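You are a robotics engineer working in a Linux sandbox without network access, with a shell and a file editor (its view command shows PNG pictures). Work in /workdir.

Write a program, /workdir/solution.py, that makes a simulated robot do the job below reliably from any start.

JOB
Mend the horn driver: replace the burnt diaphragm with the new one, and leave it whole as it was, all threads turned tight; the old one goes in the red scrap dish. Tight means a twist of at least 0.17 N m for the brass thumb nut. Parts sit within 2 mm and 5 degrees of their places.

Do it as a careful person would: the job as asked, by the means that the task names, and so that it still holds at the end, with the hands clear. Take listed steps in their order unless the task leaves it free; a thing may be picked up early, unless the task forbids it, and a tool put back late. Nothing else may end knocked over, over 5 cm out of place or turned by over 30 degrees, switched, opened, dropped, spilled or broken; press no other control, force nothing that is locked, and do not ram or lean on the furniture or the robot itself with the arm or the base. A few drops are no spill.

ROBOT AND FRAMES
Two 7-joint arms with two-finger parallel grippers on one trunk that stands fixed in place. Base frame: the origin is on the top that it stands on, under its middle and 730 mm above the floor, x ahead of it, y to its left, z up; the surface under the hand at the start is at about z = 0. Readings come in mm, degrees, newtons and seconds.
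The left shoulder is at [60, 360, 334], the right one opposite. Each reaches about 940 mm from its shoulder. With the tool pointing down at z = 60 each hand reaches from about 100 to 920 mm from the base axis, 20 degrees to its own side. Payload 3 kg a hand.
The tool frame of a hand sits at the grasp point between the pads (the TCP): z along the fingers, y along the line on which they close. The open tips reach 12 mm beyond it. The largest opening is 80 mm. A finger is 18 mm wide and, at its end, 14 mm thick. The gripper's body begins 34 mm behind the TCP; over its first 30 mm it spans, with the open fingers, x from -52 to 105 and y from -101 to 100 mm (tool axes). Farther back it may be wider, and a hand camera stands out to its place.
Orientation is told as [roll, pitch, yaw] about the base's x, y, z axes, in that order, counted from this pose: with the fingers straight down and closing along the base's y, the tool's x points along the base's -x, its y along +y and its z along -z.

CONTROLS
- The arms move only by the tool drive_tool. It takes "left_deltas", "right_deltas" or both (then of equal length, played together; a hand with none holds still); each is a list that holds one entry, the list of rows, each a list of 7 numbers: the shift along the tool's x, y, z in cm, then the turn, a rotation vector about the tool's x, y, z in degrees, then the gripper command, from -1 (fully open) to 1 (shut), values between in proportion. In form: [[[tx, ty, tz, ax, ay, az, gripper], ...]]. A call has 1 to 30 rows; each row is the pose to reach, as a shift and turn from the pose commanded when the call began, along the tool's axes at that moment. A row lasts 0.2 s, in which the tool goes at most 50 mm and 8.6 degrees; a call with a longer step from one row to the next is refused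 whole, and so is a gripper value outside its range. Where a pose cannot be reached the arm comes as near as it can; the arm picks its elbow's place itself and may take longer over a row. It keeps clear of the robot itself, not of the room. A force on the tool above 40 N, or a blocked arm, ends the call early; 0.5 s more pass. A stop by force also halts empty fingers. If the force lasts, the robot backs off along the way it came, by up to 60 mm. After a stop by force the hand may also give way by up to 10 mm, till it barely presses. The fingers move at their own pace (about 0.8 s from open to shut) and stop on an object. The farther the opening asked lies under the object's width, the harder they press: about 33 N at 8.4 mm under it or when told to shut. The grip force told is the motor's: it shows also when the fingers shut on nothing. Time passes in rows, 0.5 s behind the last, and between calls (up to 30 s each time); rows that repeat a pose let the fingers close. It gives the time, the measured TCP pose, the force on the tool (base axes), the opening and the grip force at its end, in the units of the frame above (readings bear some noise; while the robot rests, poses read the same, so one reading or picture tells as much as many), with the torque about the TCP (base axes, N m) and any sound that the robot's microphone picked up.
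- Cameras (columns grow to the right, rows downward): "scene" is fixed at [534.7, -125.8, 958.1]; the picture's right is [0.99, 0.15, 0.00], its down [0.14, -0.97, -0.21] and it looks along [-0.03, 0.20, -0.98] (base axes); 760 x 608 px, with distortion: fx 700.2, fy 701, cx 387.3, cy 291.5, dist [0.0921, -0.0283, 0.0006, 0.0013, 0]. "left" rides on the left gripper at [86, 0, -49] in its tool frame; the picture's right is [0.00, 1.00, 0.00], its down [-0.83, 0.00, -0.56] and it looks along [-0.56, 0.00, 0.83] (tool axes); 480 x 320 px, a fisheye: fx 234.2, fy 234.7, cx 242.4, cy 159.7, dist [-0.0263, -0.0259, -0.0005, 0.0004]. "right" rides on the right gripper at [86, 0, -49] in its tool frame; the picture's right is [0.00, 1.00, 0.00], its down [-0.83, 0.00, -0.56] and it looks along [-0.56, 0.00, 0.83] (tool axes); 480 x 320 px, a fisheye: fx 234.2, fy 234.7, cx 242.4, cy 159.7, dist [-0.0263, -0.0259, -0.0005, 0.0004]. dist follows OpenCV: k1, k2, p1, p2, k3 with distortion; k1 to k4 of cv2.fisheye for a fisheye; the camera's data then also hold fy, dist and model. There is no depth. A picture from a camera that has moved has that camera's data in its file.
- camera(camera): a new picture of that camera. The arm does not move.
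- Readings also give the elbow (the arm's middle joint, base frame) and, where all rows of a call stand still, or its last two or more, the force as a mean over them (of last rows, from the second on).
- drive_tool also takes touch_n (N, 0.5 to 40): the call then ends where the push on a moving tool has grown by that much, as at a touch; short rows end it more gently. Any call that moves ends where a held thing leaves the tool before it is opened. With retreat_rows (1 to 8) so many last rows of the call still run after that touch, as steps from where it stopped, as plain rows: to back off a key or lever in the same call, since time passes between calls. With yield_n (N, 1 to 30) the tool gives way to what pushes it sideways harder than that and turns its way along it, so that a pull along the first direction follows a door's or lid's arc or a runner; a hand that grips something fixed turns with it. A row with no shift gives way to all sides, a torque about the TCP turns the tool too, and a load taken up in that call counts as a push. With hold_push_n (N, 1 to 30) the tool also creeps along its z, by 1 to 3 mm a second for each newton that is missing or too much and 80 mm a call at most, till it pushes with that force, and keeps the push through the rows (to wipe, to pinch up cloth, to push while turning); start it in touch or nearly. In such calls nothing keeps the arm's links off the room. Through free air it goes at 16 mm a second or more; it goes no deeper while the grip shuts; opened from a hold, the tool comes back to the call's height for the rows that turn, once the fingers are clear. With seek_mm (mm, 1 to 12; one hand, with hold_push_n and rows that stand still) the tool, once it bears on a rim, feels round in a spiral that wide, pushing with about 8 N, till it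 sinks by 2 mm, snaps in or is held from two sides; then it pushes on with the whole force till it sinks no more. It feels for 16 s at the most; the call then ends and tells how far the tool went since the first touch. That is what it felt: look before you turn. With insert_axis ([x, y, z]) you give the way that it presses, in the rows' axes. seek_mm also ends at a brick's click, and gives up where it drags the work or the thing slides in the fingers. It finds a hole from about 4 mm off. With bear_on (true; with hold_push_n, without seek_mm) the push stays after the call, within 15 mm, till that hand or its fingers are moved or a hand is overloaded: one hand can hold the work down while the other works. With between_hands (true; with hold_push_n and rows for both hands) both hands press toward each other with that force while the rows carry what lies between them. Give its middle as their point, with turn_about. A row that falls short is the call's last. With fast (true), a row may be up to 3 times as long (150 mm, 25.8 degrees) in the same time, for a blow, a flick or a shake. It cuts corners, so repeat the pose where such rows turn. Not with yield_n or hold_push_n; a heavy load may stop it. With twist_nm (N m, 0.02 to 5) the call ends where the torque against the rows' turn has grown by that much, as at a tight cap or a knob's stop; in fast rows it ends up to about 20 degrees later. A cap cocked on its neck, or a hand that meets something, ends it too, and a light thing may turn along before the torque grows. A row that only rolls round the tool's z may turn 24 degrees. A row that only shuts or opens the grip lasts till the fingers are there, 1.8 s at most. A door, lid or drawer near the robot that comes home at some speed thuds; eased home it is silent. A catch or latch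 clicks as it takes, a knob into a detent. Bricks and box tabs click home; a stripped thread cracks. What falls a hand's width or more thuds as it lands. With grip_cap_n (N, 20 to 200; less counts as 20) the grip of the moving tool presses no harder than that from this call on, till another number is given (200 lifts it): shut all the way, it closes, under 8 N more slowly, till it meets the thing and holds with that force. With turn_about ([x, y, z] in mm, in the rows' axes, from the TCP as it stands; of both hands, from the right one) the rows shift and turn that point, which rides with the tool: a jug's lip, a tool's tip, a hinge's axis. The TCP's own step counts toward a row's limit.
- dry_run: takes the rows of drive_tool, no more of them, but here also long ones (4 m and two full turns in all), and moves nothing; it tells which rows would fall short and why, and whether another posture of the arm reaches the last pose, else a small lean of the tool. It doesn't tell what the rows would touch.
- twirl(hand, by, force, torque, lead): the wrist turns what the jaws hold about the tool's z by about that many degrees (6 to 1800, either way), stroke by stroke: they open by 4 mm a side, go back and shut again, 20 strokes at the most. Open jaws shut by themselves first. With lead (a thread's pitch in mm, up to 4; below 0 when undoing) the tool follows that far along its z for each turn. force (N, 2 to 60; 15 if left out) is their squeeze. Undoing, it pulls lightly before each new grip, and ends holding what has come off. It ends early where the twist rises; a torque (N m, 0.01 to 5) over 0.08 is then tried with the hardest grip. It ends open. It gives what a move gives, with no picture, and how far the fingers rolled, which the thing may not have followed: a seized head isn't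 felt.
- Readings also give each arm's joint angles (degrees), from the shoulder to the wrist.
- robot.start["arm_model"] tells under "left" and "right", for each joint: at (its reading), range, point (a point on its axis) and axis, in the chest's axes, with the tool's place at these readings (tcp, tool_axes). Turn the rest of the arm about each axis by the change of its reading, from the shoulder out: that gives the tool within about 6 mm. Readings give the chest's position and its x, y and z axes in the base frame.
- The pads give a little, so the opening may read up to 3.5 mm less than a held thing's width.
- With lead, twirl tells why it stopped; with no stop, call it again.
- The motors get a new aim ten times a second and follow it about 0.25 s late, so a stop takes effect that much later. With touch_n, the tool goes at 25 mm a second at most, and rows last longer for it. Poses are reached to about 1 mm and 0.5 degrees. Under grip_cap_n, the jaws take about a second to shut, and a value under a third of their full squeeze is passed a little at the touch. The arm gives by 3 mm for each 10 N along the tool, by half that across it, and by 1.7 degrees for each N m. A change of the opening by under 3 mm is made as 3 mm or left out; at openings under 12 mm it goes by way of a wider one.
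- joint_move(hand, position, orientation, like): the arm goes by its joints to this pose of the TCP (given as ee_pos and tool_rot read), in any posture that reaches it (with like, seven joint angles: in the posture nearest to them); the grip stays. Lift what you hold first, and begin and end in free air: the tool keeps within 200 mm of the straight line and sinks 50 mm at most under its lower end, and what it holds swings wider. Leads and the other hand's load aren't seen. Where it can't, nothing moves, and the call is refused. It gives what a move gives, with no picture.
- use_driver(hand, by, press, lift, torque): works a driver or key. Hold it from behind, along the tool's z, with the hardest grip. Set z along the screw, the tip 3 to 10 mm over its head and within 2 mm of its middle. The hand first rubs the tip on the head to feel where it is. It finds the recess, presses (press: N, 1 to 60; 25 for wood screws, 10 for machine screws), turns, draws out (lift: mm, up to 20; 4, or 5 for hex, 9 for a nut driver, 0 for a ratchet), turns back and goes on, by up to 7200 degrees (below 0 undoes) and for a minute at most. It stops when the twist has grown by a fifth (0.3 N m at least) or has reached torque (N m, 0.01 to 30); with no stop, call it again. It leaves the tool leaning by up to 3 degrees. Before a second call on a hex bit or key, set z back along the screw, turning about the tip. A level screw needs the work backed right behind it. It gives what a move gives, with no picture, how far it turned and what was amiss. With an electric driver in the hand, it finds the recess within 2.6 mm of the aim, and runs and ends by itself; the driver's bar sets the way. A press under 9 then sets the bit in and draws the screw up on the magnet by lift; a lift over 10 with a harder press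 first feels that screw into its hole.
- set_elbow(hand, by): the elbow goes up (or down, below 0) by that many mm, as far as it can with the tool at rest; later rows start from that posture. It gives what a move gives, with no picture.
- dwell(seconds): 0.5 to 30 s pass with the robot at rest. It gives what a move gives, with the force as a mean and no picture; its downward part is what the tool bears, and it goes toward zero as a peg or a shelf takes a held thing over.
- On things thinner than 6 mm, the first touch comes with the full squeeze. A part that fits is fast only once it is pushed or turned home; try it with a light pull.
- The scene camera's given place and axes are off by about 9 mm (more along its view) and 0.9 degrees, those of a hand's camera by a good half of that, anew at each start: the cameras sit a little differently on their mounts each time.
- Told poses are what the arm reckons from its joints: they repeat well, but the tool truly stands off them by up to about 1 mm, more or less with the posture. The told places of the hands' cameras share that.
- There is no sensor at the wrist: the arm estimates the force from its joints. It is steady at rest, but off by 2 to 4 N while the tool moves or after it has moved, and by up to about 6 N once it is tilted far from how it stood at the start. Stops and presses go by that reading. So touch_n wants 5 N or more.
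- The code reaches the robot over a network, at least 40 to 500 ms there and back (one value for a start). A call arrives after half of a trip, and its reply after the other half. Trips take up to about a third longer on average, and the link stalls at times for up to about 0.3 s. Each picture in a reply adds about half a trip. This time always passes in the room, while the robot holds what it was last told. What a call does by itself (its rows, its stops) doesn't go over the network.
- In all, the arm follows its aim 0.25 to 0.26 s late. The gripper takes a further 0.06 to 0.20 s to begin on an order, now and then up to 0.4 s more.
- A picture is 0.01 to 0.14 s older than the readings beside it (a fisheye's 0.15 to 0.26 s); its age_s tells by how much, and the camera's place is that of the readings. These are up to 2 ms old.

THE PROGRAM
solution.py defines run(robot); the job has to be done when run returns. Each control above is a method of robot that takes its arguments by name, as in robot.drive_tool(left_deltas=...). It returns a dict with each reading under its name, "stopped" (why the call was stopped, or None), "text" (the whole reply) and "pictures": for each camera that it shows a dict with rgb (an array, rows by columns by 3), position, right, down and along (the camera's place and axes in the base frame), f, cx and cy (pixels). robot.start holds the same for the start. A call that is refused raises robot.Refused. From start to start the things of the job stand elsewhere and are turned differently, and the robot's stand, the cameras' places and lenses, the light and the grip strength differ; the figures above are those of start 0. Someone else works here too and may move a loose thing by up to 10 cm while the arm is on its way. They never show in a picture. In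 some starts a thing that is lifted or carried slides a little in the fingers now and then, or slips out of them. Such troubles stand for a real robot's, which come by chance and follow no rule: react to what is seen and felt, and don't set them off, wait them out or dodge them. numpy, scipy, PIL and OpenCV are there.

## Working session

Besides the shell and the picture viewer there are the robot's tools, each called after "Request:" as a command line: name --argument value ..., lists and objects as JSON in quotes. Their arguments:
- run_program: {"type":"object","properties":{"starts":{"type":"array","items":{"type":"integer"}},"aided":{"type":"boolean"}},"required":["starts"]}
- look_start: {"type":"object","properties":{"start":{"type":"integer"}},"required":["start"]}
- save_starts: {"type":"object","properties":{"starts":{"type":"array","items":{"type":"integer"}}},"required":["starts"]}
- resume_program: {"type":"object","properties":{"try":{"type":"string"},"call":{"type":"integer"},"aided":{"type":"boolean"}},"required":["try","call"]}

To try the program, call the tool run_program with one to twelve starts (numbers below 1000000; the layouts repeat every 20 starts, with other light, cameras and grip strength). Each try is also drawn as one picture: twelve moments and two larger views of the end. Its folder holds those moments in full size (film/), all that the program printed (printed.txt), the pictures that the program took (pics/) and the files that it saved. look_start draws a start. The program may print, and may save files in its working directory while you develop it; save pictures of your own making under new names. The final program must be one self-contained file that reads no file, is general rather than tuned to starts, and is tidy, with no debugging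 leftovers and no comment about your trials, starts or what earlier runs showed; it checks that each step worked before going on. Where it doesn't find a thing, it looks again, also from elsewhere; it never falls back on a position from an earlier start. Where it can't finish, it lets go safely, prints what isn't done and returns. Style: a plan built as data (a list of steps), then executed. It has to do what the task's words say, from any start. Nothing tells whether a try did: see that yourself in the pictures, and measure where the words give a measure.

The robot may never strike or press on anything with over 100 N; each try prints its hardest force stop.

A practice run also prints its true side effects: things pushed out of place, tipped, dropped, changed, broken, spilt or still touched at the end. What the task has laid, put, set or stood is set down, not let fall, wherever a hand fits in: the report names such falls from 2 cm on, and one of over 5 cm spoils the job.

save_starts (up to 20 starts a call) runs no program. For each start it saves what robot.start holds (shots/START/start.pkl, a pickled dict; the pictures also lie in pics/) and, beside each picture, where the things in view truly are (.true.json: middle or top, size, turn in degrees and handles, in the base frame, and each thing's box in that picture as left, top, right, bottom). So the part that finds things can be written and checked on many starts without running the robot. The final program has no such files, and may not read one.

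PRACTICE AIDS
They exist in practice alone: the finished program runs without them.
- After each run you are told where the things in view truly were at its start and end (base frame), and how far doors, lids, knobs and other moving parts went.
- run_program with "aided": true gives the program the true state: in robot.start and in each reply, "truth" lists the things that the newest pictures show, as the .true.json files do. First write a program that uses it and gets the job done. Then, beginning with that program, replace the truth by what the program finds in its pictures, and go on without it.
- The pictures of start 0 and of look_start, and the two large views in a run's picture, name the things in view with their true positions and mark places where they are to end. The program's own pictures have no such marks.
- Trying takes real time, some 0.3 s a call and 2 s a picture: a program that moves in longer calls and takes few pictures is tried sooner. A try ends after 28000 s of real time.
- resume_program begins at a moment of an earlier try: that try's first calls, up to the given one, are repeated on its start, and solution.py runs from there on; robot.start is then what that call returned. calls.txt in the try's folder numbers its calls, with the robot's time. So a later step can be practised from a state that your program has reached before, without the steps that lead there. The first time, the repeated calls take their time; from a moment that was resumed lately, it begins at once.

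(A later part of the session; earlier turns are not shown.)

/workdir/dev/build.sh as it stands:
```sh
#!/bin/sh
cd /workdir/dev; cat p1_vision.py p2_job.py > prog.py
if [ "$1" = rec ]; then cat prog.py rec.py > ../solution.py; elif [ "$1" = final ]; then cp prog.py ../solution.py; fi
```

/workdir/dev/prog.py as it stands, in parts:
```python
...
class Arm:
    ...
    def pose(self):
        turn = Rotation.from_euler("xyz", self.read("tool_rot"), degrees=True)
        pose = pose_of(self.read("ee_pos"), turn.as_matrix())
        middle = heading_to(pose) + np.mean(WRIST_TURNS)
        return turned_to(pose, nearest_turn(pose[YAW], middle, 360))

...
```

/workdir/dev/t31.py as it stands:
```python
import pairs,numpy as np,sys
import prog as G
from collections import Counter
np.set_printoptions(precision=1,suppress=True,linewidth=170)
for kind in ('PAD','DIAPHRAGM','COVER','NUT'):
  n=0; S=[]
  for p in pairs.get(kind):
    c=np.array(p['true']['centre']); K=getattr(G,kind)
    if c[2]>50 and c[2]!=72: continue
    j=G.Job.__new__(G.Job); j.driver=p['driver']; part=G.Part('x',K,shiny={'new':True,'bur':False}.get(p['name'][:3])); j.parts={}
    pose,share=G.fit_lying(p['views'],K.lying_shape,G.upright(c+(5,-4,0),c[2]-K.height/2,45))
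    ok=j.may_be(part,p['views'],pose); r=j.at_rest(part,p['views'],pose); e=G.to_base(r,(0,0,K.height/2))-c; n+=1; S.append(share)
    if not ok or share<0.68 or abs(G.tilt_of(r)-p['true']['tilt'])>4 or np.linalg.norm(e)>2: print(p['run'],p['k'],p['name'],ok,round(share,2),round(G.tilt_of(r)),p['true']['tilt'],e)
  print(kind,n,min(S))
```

```bash
cd /workdir/dev; time python t31.py; sed -n 30,50p ../runs/012_start53/log.txt | cut -c1-210; grep -n 'FOUND.*near nut\|slipped\|left the tool' ../runs/012_start53/log.txt | cut -c1-200
```

```text
PAD 11 0.82
011_start35 36 burnt diaphragm True 0.66 0 0 [ 1.4  0.3 -0.4]
DIAPHRAGM 34 0.6559139784946236
COVER 8 0.75
NUT 17 0.88
26 t 42.5 unscrew>reach_for>move>move 6 {'touch_n': 6} [389.6, -20.1, 92.8] [-0.1, 0.0, 30.2] F [0.8, 0.3, -1.0] T [0.08, 0.14, 0.13] op 40.0 0.0 j [-27, 142, 3]  
    REACHED near nut [389.7, -20.2, 79.3, 45.2, 0.0, 0.0] | err [-0.3, 0.8, 0.3] true [390.0, -21.0, 86.0] yaw 45.0 tilt 0
27 t 47.6 unscrew>stroke 18 {'grip_cap_n': 38.0} [390.0, -20.3, 94.0] [0.0, 0.2, -128.9] F [-0.4, -0.1, 0.7] T [0.13, 0.04, 0.11] op 23.8 37.0 j [6, 142, -183]  
28 t 54.8 unscrew>stroke 26 {'grip_cap_n': 21.0} [390.2, -19.8, 95.1] [0.0, 0.1, -128.8] F [0.7, -1.9, -0.8] T [0.13, 0.05, 0.08] op 23.8 21.5 j [7, 142, -182]  
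29 t 61.9 unscrew>stroke 26 {'grip_cap_n': 21.0} [389.7, -20.4, 95.8] [0.0, 0.0, -128.8] F [0.9, -0.6, 0.3] T [0.09, 0.02, 0.07] op 24.1 21.8 j [5, 142, -183]  
30 t 69.0 unscrew>stroke 26 {'grip_cap_n': 21.0} [389.8, -20.4, 96.8] [0.2, -0.1, -128.9] F [1.1, -0.1, 0.3] T [0.07, 0.12, 0.09] op 24.1 22.0 j [5, 142, -183]  
31 t 76.1 unscrew>stroke 26 {'grip_cap_n': 21.0} [389.9, -20.2, 97.1] [0.1, 0.0, -129.1] F [1.4, -0.2, -0.3] T [0.03, 0.21, 0.01] op 23.8 18.3 j [5, 142, -183]  
32 t 83.2 unscrew>stroke 26 {'grip_cap_n': 21.0} [390.0, -20.0, 98.0] [-0.1, 0.2, -129.0] F [-1.1, 0.3, -0.3] T [0.0, -0.18, 0.05] op 24.1 21.8 j [6, 143, -183]  
33 t 90.3 unscrew>stroke 26 {'grip_cap_n': 21.0} [389.7, -20.5, 98.8] [0.1, 0.2, -129.0] F [0.7, 0.2, 0.2] T [-0.03, 0.14, -0.03] op 24.1 21.4 j [6, 143, -182]  
34 t 97.5 unscrew>stroke 26 {'grip_cap_n': 21.0} [389.4, -19.9, 99.3] [0.0, 0.2, -129.1] F [-0.3, -1.0, -0.8] T [0.3, 0.01, -0.01] op 23.8 18.0 j [5, 143, -183]  
35 t 99.8 unscrew>move 8 {'touch_n': 8} [389.4, -20.0, 105.4] [0.0, 0.2, -129.2] F [-0.3, -0.7, -1.7] T [0.14, 0.07, 0.09] op 23.8 17.9 j [5, 143, -183]  
36 t 101.5 unscrew>move>move 5  [390.0, -20.3, 115.3] [0.0, 0.1, -129.2] F [-0.1, -0.8, -1.6] T [0.09, 0.11, 0.08] op 23.8 17.5 j [5, 143, -183]  
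===== park near nut real 344
37 t 102.8 park>lay_aside>look_before>look>rise>move>move 3  [389.3, -20.4, 135.2] [0.0, 0.1, -129.2] F [1.0, -0.5, -1.8] T [0.07, 0.14, -0.03] op 23.8 18.3 j [6, 143, -184]  
38 t 105.7 park>lay_aside>look_before>look>travel>move>move 20  [390.4, -66.7, 135.1] [0.0, 0.1, 160.3] F [-0.3, -0.5, -1.5] T [0.14, 0.01, 0.03] op 0.0 20.8 j [1, 149, -119] STOP stopped in row 10 (right hand)
!!!!! park near nut: the near nut slipped out of the fingers
39 t 106.8 recover>jaws 1  [390.4, -66.7, 135.1] [0.0, 0.1, 160.2] F [-0.2, -0.4, -1.3] T [0.14, 0.01, 0.0] op 12.0 0.0 j [1, 149, -118]  
40 t 108.2 park>_find>find>search>views_of>look>travel>move>move 3  [361.4, -59.2, 135.5] [-0.1, 0.1, 165.0] F [0.2, 0.2, -0.5] T [0.07, 0.04, 0.04] op 80.0 0.0 j [3, 152, -120]  
41 PIC 10 park>_find>find>search>views_of>look>snap
42 t 112.6 park>_find>find>search>views_of>look>travel>move>move 17  [411.4, -44.7, 134.9] [-0.2, 0.0, 45.0] F [0.2, -0.2, -0.9] T [0.15, 0.13, 0.09] op 80.0 0.1 j [-3, 143, -3]  
43 PIC 11 park>_find>find>search>views_of>look>snap
25:    FOUND s=0.98 c=1.00 near nut [389.8, -20.2, 79.3, 45.2, 0.0, 0.0] | err [-0.2, 0.8, 0.3] true [390.0, -21.0, 86.0] yaw 45.0 tilt 0
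44:38 t 105.7 park>lay_aside>look_before>look>travel>move>move 20  [390.4, -66.7, 135.1] [0.0, 0.1, 160.3] F [-0.3, -0.5, -1.5] T [0.14, 0.01, 0.03] op 0.0 20.8 j [1, 149, -119] STOP stopped in row 10
45:!!!!! park near nut: the near nut slipped out of the fingers
51:    FOUND s=0.90 c=0.98 near nut [408.2, -108.7, 6.6, 160.3, 0.0, 0.0] | err [0.2, 0.3, -2.4] true [408.0, -109.0, 16.0] yaw 23.0 tilt 180
63:54 t 134.4 park>lay_aside>look_before>look>travel>move>move 5  [390.5, -144.4, 135.1] [-0.1, -0.1, 45.3] F [-0.2, 0.2, -1.6] T [0.02, 0.13, 0.09] op 6.8 0.0 j [-6, 157, -11] STOP stopped in row 5 (
64:!!!!! park near nut: the near nut slipped out of the fingers
70:    FOUND s=0.94 c=0.99 near nut [389.8, -144.3, 6.6, 45.3, 0.0, 0.0] | err [-0.2, -0.3, -2.4] true [390.0, -144.0, 16.0] yaw 6.0 tilt 180
81:69 t 162.1 park>take>rise>move>move 9  [390.2, -144.2, 86.8] [-0.1, -0.3, 45.0] F [1.1, 0.7, -1.1] T [0.03, 0.21, 0.01] op 10.3 0.1 j [-9, 157, -14] STOP stopped in row 5 (right hand): the held thi
82:!!!!! park near nut: the near nut slipped out of the fingers
89:    FOUND s=0.90 c=1.00 near nut [389.9, -143.8, 6.3, 45.0, 0.0, 0.0] | err [-0.1, 0.2, -2.7] true [390.0, -144.0, 16.0] yaw -1.0 tilt 180
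194:167 t 387.4 park>lay_aside>set_down>travel>move>move 3  [351.7, -100.2, 135.6] [-0.2, -0.4, 45.1] F [1.0, -0.2, 0.5] T [0.09, 0.2, -0.09] op 18.1 0.0 j [-31, 158, 0] STOP stopped in row 3 (right h
195:!!!!! park felt pad: the felt pad slipped out of the fingers
351:296 t 645.9 centre>jaws 1 {'grip_cap_n': 21.0} [417.1, 8.1, 80.7] [0.0, -0.2, 89.9] F [1.1, 0.7, -0.6] T [0.07, 0.21, -0.01] op 33.9 3.6 j [-30, 134, -63] STOP stopped in row 1 (right hand): the h
356:301 t 656.6 centre>jaws 1 {'grip_cap_n': 21.0} [417.0, 7.4, 80.4] [0.0, 0.2, -179.9] F [1.0, 0.6, 0.7] T [-0.04, 0.17, 0.04] op 31.2 13.0 j [-18, 134, -145] STOP stopped in row 1 (right hand): the
408:    FOUND s=0.94 c=0.99 near nut [370.1, -163.8, 5.3, 45.2, 0.0, 0.0] | err [0.1, 0.2, -3.7] true [370.0, -164.0, 16.0] yaw -1.0 tilt 180
440:    FOUND s=0.68 c=0.93 near nut [389.3, -20.2, 75.8, 45.2, 0.0, 0.0] | err [0.3, -0.2, -3.2] true [389.0, -20.0, 86.0] yaw 0.0 tilt 180
447:    FOUND s=0.66 c=0.94 near nut [389.4, -20.2, 76.0, 45.2, 0.0, 0.0] | err [0.4, -0.2, -3.0] true [389.0, -20.0, 86.0] yaw 0.0 tilt 180
479:    FOUND s=0.68 c=0.93 near nut [389.5, -20.1, 76.1, 45.2, 0.0, 0.0] | err [-0.5, -0.1, -2.9] true [390.0, -20.0, 86.0] yaw 0.0 tilt 180
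486:    FOUND s=0.70 c=0.92 near nut [389.7, -20.3, 76.0, 45.2, 0.0, 0.0] | err [-0.3, -0.3, -3.0] true [390.0, -20.0, 86.0] yaw 0.0 tilt 180
518:    FOUND s=0.70 c=0.92 near nut [389.8, -20.6, 75.7, 45.2, 0.0, 0.0] | err [-0.2, 0.4, -3.3] true [390.0, -21.0, 86.0] yaw 31.0 tilt 180
525:    FOUND s=0.68 c=0.93 near nut [389.9, -20.3, 75.6, 45.2, 0.0, 0.0] | err [-0.1, 0.7, -3.4] true [390.0, -21.0, 86.0] yaw 31.0 tilt 180
558:    FOUND s=0.68 c=0.92 near nut [388.9, -19.7, 75.8, 44.9, 0.0, 0.0] | err [-0.1, 0.3, -3.2] true [389.0, -20.0, 86.0] yaw 60.0 tilt 180
565:    FOUND s=0.68 c=0.95 near nut [388.8, -19.7, 75.6, 44.9, 0.0, 0.0] | err [-0.2, 0.3, -3.4] true [389.0, -20.0, 86.0] yaw 60.0 tilt 180
598:    FOUND s=0.72 c=0.92 near nut [389.1, -21.1, 75.7, 44.9, -5.4, -3.3] | err [-0.3, 0.6, -3.3] true [389.0, -21.0, 86.0] yaw 30.0 tilt 180
real	0m46.108s
user	0m42.123s
sys	0m0.585s
```

```bash
cd /workdir/runs; for r in 008_* 009_* 011_* 012_*; do grep -A14 'left the tool' $r/log.txt 2>/dev/null | grep -v centre | awk -v r=$r '/left the tool/{printf "%s %s %s%s%s -> ",r,$4,$0~/\[/?"":"","",""; match($0,/\[[-0-9., ]+\] \[/); printf "%s ", substr($0,RSTART,RLENGTH-2); w=1} /FOUND/&&w{sub(/.*FOUND/,""); print; w=0} END{if(w)print ""}'; done | sed 's/>[a-z_>]*//' | cut -c1-210
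```

```text
011_start35 park  -> [424.1, -116.3, 134.8]  s=0.92 c=1.00 far nut [424.0, -118.6, 9.1, 44.6, 0.0, 0.0] | err [0.0, 0.4, 0.1] true [424.0, -119.0, 16.0] yaw -99.0 tilt 0
011_start35 park  -> [418.9, 8.6, 78.9] 
011_start36 park  -> [424.7, -117.9, 135.4]  s=1.00 c=1.00 far nut [426.4, -115.6, 9.1, 45.2, 0.0, 0.0] | err [0.4, -0.6, 0.1] true [426.0, -115.0, 16.0] yaw -50.0 tilt 0
011_start38 park  -> [337.0, -109.9, 134.9]  s=0.96 c=1.00 cover [332.4, -93.9, 8.9, 42.9, 0.0, 0.0] | err [0.4, 0.1, -0.1] true [332.0, -94.0, 21.0] yaw 43.0 tilt 0
011_start38 seat  -> [415.3, 21.0, 135.1]  s=0.64 c=1.00 felt pad [411.5, 20.3, 65.2, 99.5, 0.0, 0.0] | err [0.5, -0.7, -0.8] true [411.0, 21.0, 72.0] yaw 97.0 tilt 0
011_start38 seat  -> [372.2, -165.4, 134.8]  s=0.92 c=1.00 near nut [371.9, -166.4, 8.9, 45.2, 0.0, 0.0] | err [-0.1, -0.4, -0.1] true [372.0, -166.0, 16.0] yaw -60.0 tilt 0
011_start39 park  -> [416.6, 6.7, 78.7]  s=0.92 c=1.00 felt pad [416.3, 6.4, 63.3, 45.0, 0.0, 0.0] | err [0.3, -0.6, 0.3] true [416.0, 7.0, 69.0] yaw 45.0 tilt 0
011_start39 park  -> [416.1, 7.3, 79.0] 011_start39 seat>take>jaws  -> [349.9, -101.2, 24.6] 
011_start42 seat  -> [353.9, -99.5, 27.2]  s=0.86 c=1.00 felt pad [353.4, -100.6, 10.2, 45.1, -10.2, 9.1] | err [1.4, -0.5, 1.0] true [353.0, -99.0, 15.0] yaw 45.0 tilt 0
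012_start44 park  -> [391.3, -143.8, 135.1]  s=0.94 c=1.00 near nut [390.9, -144.0, 9.7, 45.6, 0.0, 0.0] | err [-0.1, 0.0, 0.7] true [391.0, -144.0, 16.0] yaw -60.0 tilt 0
012_start44 park  -> [403.5, -138.0, 135.0]  s=0.96 c=1.00 far nut [418.4, -120.9, 9.7, 45.2, 0.0, 0.0] | err [-0.6, 0.1, 0.7] true [419.0, -121.0, 16.0] yaw -57.0 tilt 0
012_start46 park  -> [424.9, -110.7, 135.4]  s=0.98 c=1.00 far nut [426.6, -100.9, 9.2, 51.6, 0.0, 0.0] | err [0.6, 0.1, 0.2] true [426.0, -101.0, 16.0] yaw -36.0 tilt 0
012_start46 park  -> [352.4, -99.7, 107.9]  s=0.98 c=1.00 felt pad [353.8, -99.8, 9.2, 45.2, 0.0, 0.0] | err [0.8, 0.2, 0.2] true [353.0, -100.0, 15.0] yaw 35.0 tilt 0
012_start48 park  -> [390.3, -20.8, 135.1]  s=0.94 c=0.97 near nut [389.5, -21.1, 85.7, 45.0, 0.0, 0.0] | err [0.5, -0.1, 0.7] true [389.0, -21.0, 92.0] yaw 126.0 tilt 0
012_start48 park  -> [284.7, -55.6, 134.8]  s=0.90 c=1.00 cover [296.6, -74.5, 9.7, 28.8, 0.0, 0.0] | err [-0.4, -0.5, 0.7] true [297.0, -74.0, 21.0] yaw 29.0 tilt 0
012_start52 seat  -> [352.0, -102.5, 134.2]  s=0.94 c=1.00 felt pad [353.2, -102.4, 10.0, 45.2, 0.0, 0.0] | err [0.2, -0.4, 1.0] true [353.0, -102.0, 15.0] yaw 56.0 tilt 0
012_start53 park  -> [390.4, -66.7, 135.1]  s=0.90 c=0.98 near nut [408.2, -108.7, 6.6, 160.3, 0.0, 0.0] | err [0.2, 0.3, -2.4] true [408.0, -109.0, 16.0] yaw 23.0 tilt 180
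012_start53 park  -> [390.5, -144.4, 135.1]  s=0.94 c=0.99 near nut [389.8, -144.3, 6.6, 45.3, 0.0, 0.0] | err [-0.2, -0.3, -2.4] true [390.0, -144.0, 16.0] yaw 6.0 tilt 180
012_start53 park  -> [390.2, -144.2, 86.8]  s=0.90 c=1.00 near nut [389.9, -143.8, 6.3, 45.0, 0.0, 0.0] | err [-0.1, 0.2, -2.7] true [390.0, -144.0, 16.0] yaw -1.0 tilt 180
012_start53 park  -> [351.7, -100.2, 135.6]  s=0.90 c=1.00 felt pad [354.8, -96.8, 9.3, 45.1, 0.0, 0.0] | err [-0.2, 0.2, 0.3] true [355.0, -97.0, 15.0] yaw 37.0 tilt 0
```

```bash
cd /workdir/dev; ./build.sh rec; (timeout 500 python mock.py a | tail -3)
```

```text
The horn driver is mended.
clock 795 calls 284 pics 91 {'n0': ([-39.0, -0.0, 79.0], 6.06), 'n1': ([39.0, 0.0, 79.0], 6.06), 'cover': ([0.0, 0.0, 55.0], None), 'pad': ([0.0, 0.0, 63.0], None), 'burnt': ([218.8, -5.2, 13.0], None), 'new': ([0.0, 0.0, 49.0], None)}
real 43.49964213371277
```

Request:
run_program --starts '[56,57,58,59,60,61,62,63,64,65,66,70]'

```text
start 56: the program ran to its end; ended at 890 s after 404 calls; force stops 0; side effects: none; picture: runs/013_start56/film.png
truly, at the start (base frame, mm): new diaphragm middle [642.0, 51.0, 13.0], turned 108.0 degrees; driver cover middle [417.0, 7.0, 67.0], turned 45.0 degrees; brass thumb nut middle [390.0, -21.0, 86.0], turned 45.0 degrees; brass thumb nut middle [445.0, 35.0, 86.0], turned 45.0 degrees; red scrap dish top [542.0, 146.0, 13.0], turned -70.0 degrees; horn driver magnet middle [417.0, 7.0, 51.0], turned 45.0 degrees; driver repair board middle [421.0, 3.0, 8.0], turned 45.0 degrees; orange cloth middle [492.0, 518.0, 19.0], its own corners [[582.0, 475.0, 1.0], [563.0, 558.0, 1.0], [448.0, 513.0, 23.0], [507.0, 464.0, 1.0]], 22% lying open; red scrap dish middle [542.0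, 146.0, 20.0], turned -70.0 degrees; horn driver leaflet middle [260.0, 248.0, 133.0], turned 57.0 degrees
truly, at the end (base frame, mm): new diaphragm middle [418.0, 7.0, 58.0], turned -161.0 degrees; driver cover middle [418.0, 7.0, 67.0], turned 44.0 degrees; brass thumb nut middle [390.0, -21.0, 86.0], turned -76.0 degrees; brass thumb nut middle [446.0, 34.0, 86.0], turned -77.0 degrees; burnt diaphragm middle [544.0, 145.0, 22.0], turned 111.0 degrees; red scrap dish top [543.0, 145.0, 13.0], turned -70.0 degrees; horn driver magnet middle [418.0, 6.0, 51.0], turned 44.0 degrees; driver repair board middle [421.0, 3.0, 8.0], turned 45.0 degrees; red scrap dish middle [543.0, 145.0, 20.0], turned -70.0 degrees; horn driver leaflet middle [260.0, 248.0, 133.0], turned 57.0 degrees; orange cloth middle [492.0, 518.0, 19.0], its own corners [[582.0, 475.0, 1.0], [563.0, 558.0, 1.0], [448.0, 513.0, 23.0], [507.0, 464.0, 1.0]], 22% lying open
The horn driver is mended.

start 57: the program ran to its end; ended at 530 s after 251 calls; force stops 1, the hardest at 40 N; side effects: none; picture: runs/013_start57/film.png
truly, at the start (base frame, mm): new diaphragm middle [641.0, 51.0, 13.0], turned -118.0 degrees; driver cover middle [417.0, 7.0, 67.0], turned 45.0 degrees; brass thumb nut middle [390.0, -21.0, 86.0], turned 45.0 degrees; brass thumb nut middle [445.0, 35.0, 86.0], turned 45.0 degrees; red scrap dish top [575.0, 158.0, 13.0], turned 45.0 degrees; horn driver magnet middle [417.0, 7.0, 51.0], turned 45.0 degrees; driver repair board middle [421.0, 3.0, 8.0], turned 45.0 degrees; horn driver leaflet middle [224.0, 227.0, 133.0], turned 47.0 degrees; red scrap dish middle [575.0, 158.0, 20.0], turned 45.0 degrees; orange cloth middle [492.0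, 518.0, 19.0], its own corners [[582.0, 475.0, 1.0], [563.0, 558.0, 1.0], [448.0, 513.0, 23.0], [507.0, 464.0, 1.0]], 22% lying open
truly, at the end (base frame, mm): new diaphragm middle [439.0, 12.0, 58.0], turned -25.0 degrees; felt pad middle [384.0, -99.0, 20.0], turned 58.0 degrees; driver cover middle [310.0, -56.0, 21.0], turned 46.0 degrees; brass thumb nut middle [360.0, -86.0, 16.0], turned -63.0 degrees; brass thumb nut middle [429.0, -135.0, 16.0], turned -58.0 degrees; burnt diaphragm middle [587.0, 172.0, 22.0], turned 49.0 degrees; red scrap dish top [586.0, 172.0, 13.0], turned 49.0 degrees; horn driver magnet middle [439.0, 11.0, 51.0], turned 49.0 degrees; driver repair board middle [443.0, 8.0, 8.0], turned 49.0 degrees; red scrap dish middle [586.0, 172.0, 20.0], turned 49.0 degrees; horn driver leaflet middle [224.0, 227.0, 133.0], turned 47.0 degrees; orange cloth middle [492.0, 518.0, 19.0], its own corners [[582.0, 475.0, 1.0], [563.0, 558.0, 1.0], [448.0, 513.0, 23.0], [507.0, 464.0, 1.0]], 22% lying open
seat felt pad: the fingers met something on the way to the felt pad
seat felt pad: the fingers met something on the way to the felt pad
seat felt pad: the fingers met something on the way to the felt pad
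seat felt pad: the fingers met something on the way to the felt pad
seat felt pad: the fingers met something on the way to the felt pad
Not done: seat felt pad, centre felt pad, seat cover, seat near nut, tighten near nut, seat far nut, tighten far nut, inspect burnt diaphragm

start 58: the program ran to its end; ended at 506 s after 235 calls; force stops 0; side effects: none; picture: runs/013_start58/film.png
truly, at the start (base frame, mm): new diaphragm middle [541.0, 60.0, 19.0], turned 45.0 degrees; driver cover middle [417.0, 7.0, 67.0], turned 45.0 degrees; brass thumb nut middle [390.0, -21.0, 86.0], turned 45.0 degrees; brass thumb nut middle [445.0, 35.0, 86.0], turned 45.0 degrees; red scrap dish top [575.0, 158.0, 13.0], turned 45.0 degrees; horn driver leaflet middle [277.0, 283.0, 133.0], turned 57.0 degrees; red scrap dish middle [575.0, 158.0, 20.0], turned 45.0 degrees; horn driver magnet middle [417.0, 7.0, 51.0], turned 45.0 degrees; orange cloth middle [492.0, 518.0, 19.0], its own corners [[582.0, 475.0, 1.0], [563.0, 558.0, 1.0], [448.0, 513.0, 23.0], [507.0, 464.0, 1.0]], 22% lying open; driver repair board middle [421.0, 3.0, 8.0], turned 45.0 degrees
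truly, at the end (base frame, mm): new diaphragm middle [417.0, 7.0, 58.0], turned -90.0 degrees; felt pad middle [371.0, -74.0, 15.0], turned 63.0 degrees; driver cover middle [287.0, -52.0, 21.0], turned 45.0 degrees; brass thumb nut middle [370.0, -166.0, 16.0], turned -58.0 degrees; brass thumb nut middle [403.0, -138.0, 16.0], turned -62.0 degrees; burnt diaphragm middle [575.0, 157.0, 22.0], turned 38.0 degrees; red scrap dish top [575.0, 158.0, 13.0], turned 45.0 degrees; horn driver magnet middle [417.0, 7.0, 51.0], turned 45.0 degrees; driver repair board middle [421.0, 3.0, 8.0], turned 45.0 degrees; red scrap dish middle [575.0, 158.0, 20.0], turned 45.0 degrees; horn driver leaflet middle [277.0, 283.0, 133.0], turned 57.0 degrees; orange cloth middle [492.0, 518.0, 19.0], its own corners [[582.0, 475.0, 1.0], [563.0, 558.0, 1.0], [448.0, 513.0, 23.0], [507.0, 464.0, 1.0]], 22% lying open
seat felt pad: the felt pad slipped out of the fingers
seat felt pad: the hand did not get where it was sent
seat felt pad: the hand did not get where it was sent
seat felt pad: the hand did not get where it was sent
seat felt pad: the hand did not get where it was sent
Not done: seat felt pad, centre felt pad, seat cover, seat near nut, tighten near nut, seat far nut, tighten far nut, inspect burnt diaphragm

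start 59: the program ran to its end; ended at 1001 s after 406 calls; force stops 0; side effects: none; picture: runs/013_start59/film.png
truly, at the start (base frame, mm): new diaphragm middle [573.0, 20.0, 18.0], turned 124.0 degrees; driver cover middle [417.0, 7.0, 67.0], turned 45.0 degrees; brass thumb nut middle [390.0, -21.0, 86.0], turned 45.0 degrees; brass thumb nut middle [445.0, 35.0, 86.0], turned 45.0 degrees; red scrap dish top [575.0, 158.0, 13.0], turned 45.0 degrees; red scrap dish middle [575.0, 158.0, 20.0], turned 45.0 degrees; horn driver leaflet middle [238.0, 233.0, 133.0], turned 61.0 degrees; horn driver magnet middle [417.0, 7.0, 51.0], turned 45.0 degrees; orange cloth middle [492.0, 518.0, 19.0], its own corners [[582.0, 475.0, 1.0], [563.0, 558.0, 1.0], [448.0, 513.0, 23.0], [507.0, 464.0, 1.0]], 22% lying open; driver repair board middle [421.0, 3.0, 8.0], turned 45.0 degrees
truly, at the end (base frame, mm): new diaphragm middle [415.0, 7.0, 58.0], turned 89.0 degrees; driver cover middle [415.0, 7.0, 67.0], turned 44.0 degrees; brass thumb nut middle [387.0, -21.0, 86.0], turned -85.0 degrees; brass thumb nut middle [443.0, 34.0, 86.0], turned -91.0 degrees; burnt diaphragm middle [574.0, 158.0, 22.0], turned 37.0 degrees; red scrap dish top [573.0, 157.0, 13.0], turned 45.0 degrees; horn driver magnet middle [415.0, 7.0, 51.0], turned 45.0 degrees; driver repair board middle [419.0, 3.0, 8.0], turned 45.0 degrees; horn driver leaflet middle [238.0, 233.0, 133.0], turned 61.0 degrees; red scrap dish middle [573.0, 157.0, 20.0], turned 45.0 degrees; orange cloth middle [492.0, 518.0, 19.0], its own corners [[582.0, 475.0, 1.0], [563.0, 558.0, 1.0], [448.0, 513.0, 23.0], [507.0, 464.0, 1.0]], 22% lying open
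The horn driver is mended.

start 60: the program ran to its end; ended at 974 s after 402 calls; force stops 0; side effects: none; picture: runs/013_start60/film.png
truly, at the start (base frame, mm): new diaphragm middle [563.0, 27.0, 18.0], turned -121.0 degrees; driver cover middle [417.0, 7.0, 67.0], turned 45.0 degrees; brass thumb nut middle [390.0, -21.0, 86.0], turned 45.0 degrees; brass thumb nut middle [445.0, 35.0, 86.0], turned 45.0 degrees; red scrap dish top [575.0, 158.0, 13.0], turned 45.0 degrees; red scrap dish middle [575.0, 158.0, 20.0], turned 45.0 degrees; horn driver leaflet middle [293.0, 289.0, 133.0], turned 41.0 degrees; orange cloth middle [492.0, 518.0, 19.0], its own corners [[582.0, 475.0, 1.0], [563.0, 558.0, 1.0], [448.0, 513.0, 23.0], [507.0, 464.0, 1.0]], 22% lying open; horn driver magnet middle [417.0, 7.0, 51.0], turned 45.0 degrees; driver repair board middle [421.0, 3.0, 8.0], turned 45.0 degrees
truly, at the end (base frame, mm): new diaphragm middle [418.0, 8.0, 58.0], turned 132.0 degrees; driver cover middle [418.0, 9.0, 67.0], turned 45.0 degrees; brass thumb nut middle [390.0, -19.0, 86.0], turned -78.0 degrees; brass thumb nut middle [445.0, 36.0, 86.0], turned -89.0 degrees; burnt diaphragm middle [575.0, 160.0, 22.0], turned 45.0 degrees; red scrap dish top [575.0, 158.0, 13.0], turned 45.0 degrees; horn driver magnet middle [418.0, 8.0, 51.0], turned 45.0 degrees; driver repair board middle [421.0, 4.0, 8.0], turned 45.0 degrees; red scrap dish middle [575.0, 158.0, 20.0], turned 45.0 degrees; horn driver leaflet middle [293.0, 289.0, 133.0], turned 41.0 degrees; orange cloth middle [492.0, 518.0, 19.0], its own corners [[582.0, 475.0, 1.0], [563.0, 558.0, 1.0], [448.0, 513.0, 23.0], [507.0, 464.0, 1.0]], 22% lying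 open
The horn driver is mended.

start 61: the program ran to its end; ended at 944 s after 396 calls; force stops 0; side effects: none; picture: runs/013_start61/film.png
truly, at the start (base frame, mm): new diaphragm middle [605.0, -13.0, 9.0], turned 69.0 degrees; driver cover middle [417.0, 7.0, 67.0], turned 45.0 degrees; brass thumb nut middle [390.0, -21.0, 86.0], turned 45.0 degrees; brass thumb nut middle [445.0, 35.0, 86.0], turned 45.0 degrees; red scrap dish top [575.0, 158.0, 13.0], turned 45.0 degrees; red scrap dish middle [575.0, 158.0, 20.0], turned 45.0 degrees; horn driver leaflet middle [272.0, 269.0, 133.0], turned 52.0 degrees; horn driver magnet middle [417.0, 7.0, 51.0], turned 45.0 degrees; driver repair board middle [421.0, 3.0, 8.0], turned 45.0 degrees; orange cloth middle [492.0, 518.0, 19.0], its own corners [[582.0, 475.0, 1.0], [563.0, 558.0, 1.0], [448.0, 513.0, 23.0], [507.0, 464.0, 1.0]], 22% lying open
truly, at the end (base frame, mm): new diaphragm middle [420.0, 7.0, 58.0], turned 145.0 degrees; driver cover middle [420.0, 7.0, 67.0], turned 45.0 degrees; brass thumb nut middle [392.0, -21.0, 86.0], turned -81.0 degrees; brass thumb nut middle [447.0, 34.0, 86.0], turned -79.0 degrees; burnt diaphragm middle [578.0, 158.0, 22.0], turned 45.0 degrees; red scrap dish top [577.0, 157.0, 13.0], turned 45.0 degrees; horn driver magnet middle [420.0, 7.0, 51.0], turned 45.0 degrees; driver repair board middle [423.0, 3.0, 8.0], turned 45.0 degrees; red scrap dish middle [577.0, 157.0, 20.0], turned 45.0 degrees; horn driver leaflet middle [272.0, 269.0, 133.0], turned 52.0 degrees; orange cloth middle [492.0, 518.0, 19.0], its own corners [[582.0, 475.0, 1.0], [563.0, 558.0, 1.0], [448.0, 513.0, 23.0], [507.0, 464.0, 1.0]], 22% lying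 open
The horn driver is mended.

start 62: the program ran to its end; ended at 1018 s after 424 calls; force stops 0; side effects: none; picture: runs/013_start62/film.png
truly, at the start (base frame, mm): new diaphragm middle [633.0, 48.0, 14.0], turned -173.0 degrees; driver cover middle [417.0, 7.0, 67.0], turned 45.0 degrees; brass thumb nut middle [390.0, -21.0, 86.0], turned 45.0 degrees; brass thumb nut middle [445.0, 35.0, 86.0], turned 45.0 degrees; red scrap dish top [575.0, 158.0, 13.0], turned 45.0 degrees; horn driver leaflet middle [296.0, 298.0, 133.0], turned 34.0 degrees; red scrap dish middle [575.0, 158.0, 20.0], turned 45.0 degrees; horn driver magnet middle [417.0, 7.0, 51.0], turned 45.0 degrees; orange cloth middle [492.0, 518.0, 19.0], its own corners [[582.0, 475.0, 1.0], [563.0, 558.0, 1.0], [448.0, 513.0, 23.0], [507.0, 464.0, 1.0]], 22% lying open; driver repair board middle [421.0, 3.0, 8.0], turned 45.0 degrees
truly, at the end (base frame, mm): new diaphragm middle [416.0, 8.0, 58.0], turned -89.0 degrees; driver cover middle [416.0, 7.0, 67.0], turned 45.0 degrees; brass thumb nut middle [388.0, -20.0, 86.0], turned -27.0 degrees; brass thumb nut middle [444.0, 35.0, 86.0], turned -81.0 degrees; burnt diaphragm middle [574.0, 158.0, 22.0], turned 45.0 degrees; red scrap dish top [574.0, 158.0, 13.0], turned 45.0 degrees; horn driver magnet middle [416.0, 7.0, 51.0], turned 45.0 degrees; driver repair board middle [420.0, 4.0, 8.0], turned 45.0 degrees; red scrap dish middle [574.0, 158.0, 20.0], turned 45.0 degrees; horn driver leaflet middle [296.0, 298.0, 133.0], turned 34.0 degrees; orange cloth middle [492.0, 518.0, 19.0], its own corners [[582.0, 475.0, 1.0], [563.0, 558.0, 1.0], [448.0, 513.0, 23.0], [507.0, 464.0, 1.0]], 22%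 lying open
park near nut: the near nut slipped out of the fingers
The horn driver is mended.

start 63: the program ran to its end; ended at 901 s after 408 calls; force stops 0; side effects: none; picture: runs/013_start63/film.png
truly, at the start (base frame, mm): new diaphragm middle [582.0, 19.0, 18.0], turned 65.0 degrees; driver cover middle [417.0, 7.0, 67.0], turned 45.0 degrees; brass thumb nut middle [390.0, -21.0, 86.0], turned 45.0 degrees; brass thumb nut middle [445.0, 35.0, 86.0], turned 45.0 degrees; red scrap dish top [509.0, 144.0, 13.0], turned -145.0 degrees; red scrap dish middle [509.0, 144.0, 20.0], turned -145.0 degrees; orange cloth middle [492.0, 518.0, 19.0], its own corners [[582.0, 475.0, 1.0], [563.0, 558.0, 1.0], [448.0, 513.0, 23.0], [507.0, 464.0, 1.0]], 22% lying open; horn driver leaflet middle [247.0, 231.0, 133.0], turned 33.0 degrees; horn driver magnet middle [417.0, 7.0, 51.0], turned 45.0 degrees; driver repair board middle [421.0, 3.0, 8.0], turned 45.0 degrees
truly, at the end (base frame, mm): new diaphragm middle [415.0, 6.0, 58.0], turned 91.0 degrees; driver cover middle [415.0, 6.0, 67.0], turned 45.0 degrees; brass thumb nut middle [387.0, -22.0, 86.0], turned -78.0 degrees; brass thumb nut middle [442.0, 33.0, 86.0], turned -79.0 degrees; burnt diaphragm middle [507.0, 144.0, 22.0], turned 29.0 degrees; red scrap dish top [507.0, 143.0, 13.0], turned -145.0 degrees; horn driver magnet middle [415.0, 6.0, 51.0], turned 45.0 degrees; driver repair board middle [419.0, 2.0, 8.0], turned 45.0 degrees; red scrap dish middle [507.0, 143.0, 20.0], turned -145.0 degrees; horn driver leaflet middle [247.0, 231.0, 133.0], turned 33.0 degrees; orange cloth middle [492.0, 518.0, 19.0], its own corners [[582.0, 475.0, 1.0], [563.0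, 558.0, 1.0], [448.0, 513.0, 23.0], [507.0, 464.0, 1.0]], 22% lying open
seat new diaphragm: the new diaphragm is no longer where it was
The horn driver is mended.

start 64: the program ran to its end; ended at 1145 s after 494 calls; force stops 0; side effects: none; picture: runs/013_start64/film.png
truly, at the start (base frame, mm): new diaphragm middle [593.0, 27.0, 18.0], turned 54.0 degrees; driver cover middle [417.0, 7.0, 67.0], turned 45.0 degrees; brass thumb nut middle [390.0, -21.0, 86.0], turned 45.0 degrees; brass thumb nut middle [445.0, 35.0, 86.0], turned 45.0 degrees; red scrap dish top [575.0, 158.0, 13.0], turned 45.0 degrees; red scrap dish middle [575.0, 158.0, 20.0], turned 45.0 degrees; horn driver leaflet middle [227.0, 229.0, 133.0], turned 40.0 degrees; orange cloth middle [492.0, 518.0, 19.0], its own corners [[582.0, 475.0, 1.0], [563.0, 558.0, 1.0], [448.0, 513.0, 23.0], [507.0, 464.0, 1.0]], 22% lying open; horn driver magnet middle [417.0, 7.0, 51.0], turned 45.0 degrees; driver repair board middle [421.0, 3.0, 8.0], turned 45.0 degrees
truly, at the end (base frame, mm): new diaphragm middle [418.0, 6.0, 58.0], turned 67.0 degrees; driver cover middle [418.0, 6.0, 67.0], turned 44.0 degrees; brass thumb nut middle [390.0, -21.0, 86.0], turned -78.0 degrees; brass thumb nut middle [445.0, 34.0, 86.0], turned -78.0 degrees; burnt diaphragm middle [577.0, 157.0, 22.0], turned 46.0 degrees; red scrap dish top [575.0, 157.0, 13.0], turned 45.0 degrees; horn driver magnet middle [417.0, 6.0, 51.0], turned 45.0 degrees; driver repair board middle [421.0, 3.0, 8.0], turned 45.0 degrees; red scrap dish middle [575.0, 157.0, 20.0], turned 45.0 degrees; horn driver leaflet middle [227.0, 229.0, 133.0], turned 40.0 degrees; orange cloth middle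 [492.0, 518.0, 19.0], its own corners [[582.0, 475.0, 1.0], [563.0, 558.0, 1.0], [448.0, 513.0, 23.0], [507.0, 464.0, 1.0]], 22% lying open
seat felt pad: the felt pad is no longer where it was
centre felt pad: the felt pad lies off the middle
centre felt pad: the felt pad lies off the middle
The horn driver is mended.

start 65: the program ran to its end; ended at 1111 s after 473 calls; force stops 0; side effects: none; picture: runs/013_start65/film.png
truly, at the start (base frame, mm): new diaphragm middle [627.0, 35.0, 10.0], turned -65.0 degrees; driver cover middle [417.0, 7.0, 67.0], turned 45.0 degrees; brass thumb nut middle [390.0, -21.0, 86.0], turned 45.0 degrees; brass thumb nut middle [445.0, 35.0, 86.0], turned 45.0 degrees; red scrap dish top [575.0, 158.0, 13.0], turned 45.0 degrees; red scrap dish middle [575.0, 158.0, 20.0], turned 45.0 degrees; horn driver magnet middle [417.0, 7.0, 51.0], turned 45.0 degrees; driver repair board middle [421.0, 3.0, 8.0], turned 45.0 degrees; orange cloth middle [492.0, 518.0, 19.0], its own corners [[582.0, 475.0, 1.0], [563.0, 558.0, 1.0], [448.0, 513.0, 23.0], [507.0, 464.0, 1.0]], 22% lying open; horn driver leaflet middle [232.0, 254.0, 133.0], turned 43.0 degrees
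truly, at the end (base frame, mm): new diaphragm middle [417.0, 4.0, 58.0], turned 26.0 degrees; driver cover middle [418.0, 4.0, 67.0], turned 44.0 degrees; brass thumb nut middle [389.0, -23.0, 86.0], turned -78.0 degrees; brass thumb nut middle [445.0, 32.0, 86.0], turned -77.0 degrees; burnt diaphragm middle [575.0, 155.0, 22.0], turned 45.0 degrees; red scrap dish top [574.0, 155.0, 13.0], turned 45.0 degrees; horn driver magnet middle [417.0, 4.0, 51.0], turned 44.0 degrees; driver repair board middle [420.0, 1.0, 8.0], turned 45.0 degrees; red scrap dish middle [574.0, 155.0, 20.0], turned 45.0 degrees; horn driver leaflet middle [232.0, 254.0, 133.0], turned 43.0 degrees; orange cloth middle [492.0, 518.0, 19.0], its own corners [[582.0, 475.0, 1.0], [563.0, 558.0, 1.0], [448.0, 513.0, 23.0], [507.0, 464.0, 1.0]], 22% lying open
centre felt pad: the felt pad lies off the middle
centre felt pad: the felt pad lies off the middle
The horn driver is mended.

start 66: the program ran to its end; ended at 1420 s after 634 calls; force stops 0; side effects: none; picture: runs/013_start66/film.png
truly, at the start (base frame, mm): new diaphragm middle [618.0, 13.0, 9.0], turned -175.0 degrees; driver cover middle [417.0, 7.0, 67.0], turned 45.0 degrees; brass thumb nut middle [390.0, -21.0, 86.0], turned 45.0 degrees; brass thumb nut middle [445.0, 35.0, 86.0], turned 45.0 degrees; red scrap dish top [575.0, 158.0, 13.0], turned 45.0 degrees; horn driver magnet middle [417.0, 7.0, 51.0], turned 45.0 degrees; orange cloth middle [491.0, 519.0, 19.0], its own corners [[582.0, 476.0, 1.0], [563.0, 558.0, 1.0], [447.0, 513.0, 23.0], [507.0, 464.0, 1.0]], 22% lying open; driver repair board middle [421.0, 4.0, 8.0], turned 45.0 degrees; red scrap dish middle [575.0, 158.0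, 20.0], turned 45.0 degrees
truly, at the end (base frame, mm): new diaphragm middle [390.0, 39.0, 58.0], turned -102.0 degrees; driver cover middle [390.0, 38.0, 67.0], turned 42.0 degrees; brass thumb nut middle [361.0, 13.0, 86.0], turned -34.0 degrees; brass thumb nut middle [368.0, -105.0, 16.0], turned -115.0 degrees; burnt diaphragm middle [556.0, 183.0, 22.0], turned 42.0 degrees; red scrap dish top [555.0, 182.0, 13.0], turned 42.0 degrees; horn driver magnet middle [390.0, 39.0, 51.0], turned 42.0 degrees; driver repair board middle [394.0, 35.0, 8.0], turned 42.0 degrees; horn driver leaflet middle [201.0, 219.0, 133.0], turned 45.0 degrees; red scrap dish middle [555.0, 182.0, 20.0], turned 42.0 degrees; orange cloth middle [491.0, 519.0, 19.0], its own corners [[582.0, 476.0, 1.0], [563.0, 558.0, 1.0], [447.0, 513.0, 23.0], [507.0, 464.0, 1.0]], 22% lying open
park far nut: the far nut slipped out of the fingers
seat cover: the cover is no longer where it was
seat near nut: the near nut slipped out of the fingers
seat near nut: the near nut does not sit in its place
seat near nut: the near nut does not sit in its place
tighten near nut: the fingers lost the near nut
tighten near nut: the near nut does not sit in its place
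tighten near nut: the near nut does not sit in its place
tighten near nut: the near nut does not sit in its place
tighten near nut: the near nut does not sit in its place
Not done: tighten near nut, seat far nut, tighten far nut, inspect burnt diaphragm

start 70: the program ran to its end; ended at 969 s after 394 calls; force stops 0; side effects: none; picture: runs/013_start70/film.png
truly, at the start (base frame, mm): new diaphragm middle [617.0, 47.0, 18.0], turned -121.0 degrees; driver cover middle [417.0, 7.0, 67.0], turned 45.0 degrees; brass thumb nut middle [390.0, -21.0, 86.0], turned 45.0 degrees; brass thumb nut middle [445.0, 35.0, 86.0], turned 45.0 degrees; red scrap dish top [543.0, 157.0, 13.0], turned 113.0 degrees; red scrap dish middle [543.0, 157.0, 20.0], turned 113.0 degrees; horn driver magnet middle [417.0, 7.0, 51.0], turned 45.0 degrees; orange cloth middle [492.0, 518.0, 19.0], its own corners [[582.0, 475.0, 1.0], [563.0, 558.0, 1.0], [448.0, 513.0, 23.0], [507.0, 464.0, 1.0]], 22% lying open; horn driver leaflet middle [187.0, 195.0, 133.0], turned 44.0 degrees; driver repair board middle [421.0, 3.0, 8.0], turned 45.0 degrees
truly, at the end (base frame, mm): new diaphragm middle [419.0, 5.0, 58.0], turned -122.0 degrees; driver cover middle [419.0, 5.0, 67.0], turned 44.0 degrees; brass thumb nut middle [391.0, -22.0, 86.0], turned -77.0 degrees; brass thumb nut middle [446.0, 33.0, 86.0], turned -76.0 degrees; burnt diaphragm middle [545.0, 156.0, 22.0], turned 113.0 degrees; red scrap dish top [545.0, 155.0, 13.0], turned 113.0 degrees; horn driver magnet middle [419.0, 5.0, 51.0], turned 45.0 degrees; driver repair board middle [422.0, 2.0, 8.0], turned 45.0 degrees; red scrap dish middle [545.0, 155.0, 20.0], turned 113.0 degrees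; horn driver leaflet middle [187.0, 195.0, 133.0], turned 44.0 degrees; orange cloth middle [492.0, 518.0, 19.0], its own corners [[582.0, 475.0, 1.0], [563.0, 558.0, 1.0], [448.0, 513.0, 23.0], [507.0, 464.0, 1.0]], 22% lying open
The horn driver is mended.
```

```bash
cd /workdir/runs; cat > ../dev/lg.sh <<'E'
#!/bin/sh
# lg.sh RUN FROM TO
sed -n "$2,$3p" /workdir/runs/$1/log.txt | grep -v 'views_of>look>travel\|>rise>' | sed -e 's/ T \[[^]]*\]//' -e 's/STOP stopped in row/STOP/' -e 's/(right hand): //' -e 's/>move>move/>mv/' -e 's/_find>find>search/F/' -e "s/{'touch_n': /{t/" -e "s/{'grip_cap_n': /{g/" -e 's/the force on the tool changed by as much as was asked.*/touch/' -e 's/; the commanded pose.*//' | cut -c1-${4:-200}
E
chmod +x ../dev/lg.sh; grep -n '=====\|!!!!!' 013_start57/log.txt | cut -c1-100 | tail -12; ../dev/lg.sh 013_start57 205 262
```

```text
78:===== park far nut real 808
91:===== park cover real 905
118:===== park felt pad real 1019
147:===== scrap burnt diaphragm real 1112
185:===== seat new diaphragm real 1234
227:===== seat felt pad real 1392
238:!!!!! seat felt pad: the fingers met something on the way to the felt pad
251:!!!!! seat felt pad: the fingers met something on the way to the felt pad
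264:!!!!! seat felt pad: the fingers met something on the way to the felt pad
277:!!!!! seat felt pad: the fingers met something on the way to the felt pad
290:!!!!! seat felt pad: the fingers met something on the way to the felt pad
293:!!!!! Not done: seat felt pad, centre felt pad, seat cover, seat near nut, tighten near nut, sea
180 PIC 36 seat>find_driver>search>views_of>look>snap
182 PIC 37 seat>find_driver>search>views_of>look>snap
    DRIVER [417.8, 8.0, 0.8, 45.0, 0.0, 0.0] None mount [1.0, 3.5, 3.4, 0.2, 0.3, -0.0]
183 PIC 38 seat>measure_slide>snap
    HOLD [-0.2, 0.0, -18.1, 0.0, 0.1, -0.2]
    HELD new diaphragm [439.2, 29.2, 116.5, 45.2, 0.3, -0.1]
184 t 402.1 seat>travel>mv 2  [417.9, 8.6, 135.3] [0.0, 0.4, 44.8] F [0.7, 0.7, 1.6] op 42.2 19.2 j [19, 134, 7]  
185 t 404.9 seat>travel>mv 11 {t10} [418.3, 8.3, 86.5] [0.0, 0.4, 44.8] F [-0.8, -1.1, 0.3] op 42.2 19.2 j [16, 134, 10]  
186 t 406.8 seat>mv 7 {t6} [418.0, 8.5, 78.1] [0.0, 0.4, 44.8] F [-1.0, -0.3, -0.9] op 42.2 19.4 j [16, 134, 10]  
187 t 408.9 seat>mv 13 {t6} [418.2, 8.5, 71.2] [0.0, 0.4, 44.8] F [-0.4, 0.1, -0.4] op 42.2 19.2 j [15, 134, 11] STOP 8 touch
188 t 411.6 seat>seek 2 {'hold_push_n': 8, 'seek_mm': 4} [417.7, 8.7, 67.7] [0.0, 0.4, 44.8] F [-0.6, 0.1, -0.1] op 42.2 19.1 j [15, 134, 11] STOP 2 the force on the tool passed its limit at 40 N (the
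189 t 412.6 seat>release>jaws 1  [417.7, 8.7, 67.7] [0.0, 0.4, 44.8] F [-0.7, 0.0, -0.3] op 56.2 0.0 j [15, 134, 11]  
190 t 413.9 seat>release>mv 4  [417.6, 8.4, 91.5] [0.0, 0.4, 44.8] F [0.8, 0.0, -0.9] op 56.2 0.1 j [16, 134, 10]  
191 t 415.7 seat>release>jaws 1 {g21.0} [417.6, 8.4, 91.4] [0.0, 0.4, 44.8] F [0.7, -0.2, -0.9] op 32.3 0.1 j [16, 134, 10]  
194 PIC 39 seat>F>views_of>look>snap
196 PIC 40 seat>F>views_of>look>snap
    FOUND s=0.91 c=0.94 new diaphragm [417.7, 8.1, 49.8, 45.0, 0.0, 0.0]
===== seat felt pad real 1392
198 PIC 41 seat>F>views_of>look>snap
200 PIC 42 seat>F>views_of>look>snap
    FOUND s=0.98 c=1.00 felt pad [352.6, -98.1, 14.5, 45.0, 9.9, 19.0]
201 t 436.5 seat>take>reach_for>travel>mv 10  [366.6, -106.0, 134.7] [18.8, -9.8, 88.5] F [1.4, 0.3, -0.2] op 56.6 0.1 j [29, 149, -78]  
202 t 440.4 seat>take>reach_for>travel>mv 17 {t10} [366.3, -105.2, 54.5] [18.8, -9.8, 88.5] F [-1.0, -1.1, 0.8] op 56.6 0.0 j [27, 148, -78]  
203 PIC 43 seat>take>reach_for>snap
204 t 442.5 seat>take>reach_for>mv 7 {t8} [359.8, -102.1, 35.4] [18.6, -9.8, 88.5] F [-2.2, -2.2, 5.1] op 56.2 0.1 j [27, 148, -78]  
205 t 443.6 seat>take>reach_for>mv 6 {t6} [359.7, -102.2, 35.3] [18.3, -9.7, 88.4] F [-0.9, -1.2, 2.0] op 56.6 0.1 j [27, 148, -77] STOP 3 touch
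!!!!! seat felt pad: the fingers met something on the way to the felt pad
206 t 444.6 recover>jaws 1  [360.4, -101.9, 37.3] [18.6, -9.7, 88.3] F [-2.8, -1.4, 8.5] op 67.6 0.2 j [27, 148, -77]  
209 PIC 44 seat>F>views_of>look>snap
211 PIC 45 seat>F>views_of>look>snap
    FOUND s=0.90 c=1.00 felt pad [358.1, -98.2, 14.8, 45.0, 9.2, 20.5]
212 t 457.0 seat>take>reach_for>travel>mv 10  [374.5, -105.1, 134.6] [21.2, -9.2, 88.4] F [-0.1, -0.6, 1.6] op 55.9 0.1 j [34, 146, -76]  
213 t 461.0 seat>take>reach_for>travel>mv 17 {t10} [373.5, -105.1, 54.3] [21.2, -9.1, 88.3] F [-0.1, -1.1, 1.2] op 55.9 0.0 j [34, 146, -72]  
214 PIC 46 seat>take>reach_for>snap
215 t 463.1 seat>take>reach_for>mv 7 {t8} [366.4, -101.8, 36.6] [20.8, -9.0, 88.2] F [0.2, -3.6, 6.6] op 55.9 0.0 j [33, 146, -71]  
216 t 464.1 seat>take>reach_for>mv 6 {t6} [366.8, -101.9, 36.8] [21.0, -9.1, 88.3] F [-0.7, -0.7, 3.3] op 55.9 0.1 j [33, 146, -71] STOP 2 touch
!!!!! seat felt pad: the fingers met something on the way to the felt pad
217 t 465.1 recover>jaws 1  [367.7, -101.9, 38.7] [20.9, -8.9, 88.2] F [-1.4, -0.1, 8.0] op 67.6 0.1 j [33, 146, -71]  
220 PIC 47 seat>F>views_of>look>snap
222 PIC 48 seat>F>views_of>look>snap
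    FOUND s=0.96 c=1.00 felt pad [364.6, -98.4, 15.4, 45.0, 9.3, 22.8]
223 t 477.6 seat>take>reach_for>travel>mv 10  [381.8, -105.1, 134.4] [23.3, -9.1, 88.1] F [-0.5, -1.0, 1.7] op 55.9 0.0 j [52, 144, -72]  
224 t 481.8 seat>take>reach_for>travel>mv 18 {t10} [381.6, -105.0, 54.4] [23.3, -9.0, 88.1] F [1.9, -1.0, 0.4] op 55.9 0.0 j [42, 144, -66]  
225 PIC 49 seat>take>reach_for>snap
226 t 483.8 seat>take>reach_for>mv 7 {t8} [374.6, -102.9, 38.1] [23.2, -9.0, 88.1] F [0.3, -1.5, 1.5] op 55.9 0.0 j [40, 144, -65] STOP 7 touch
```

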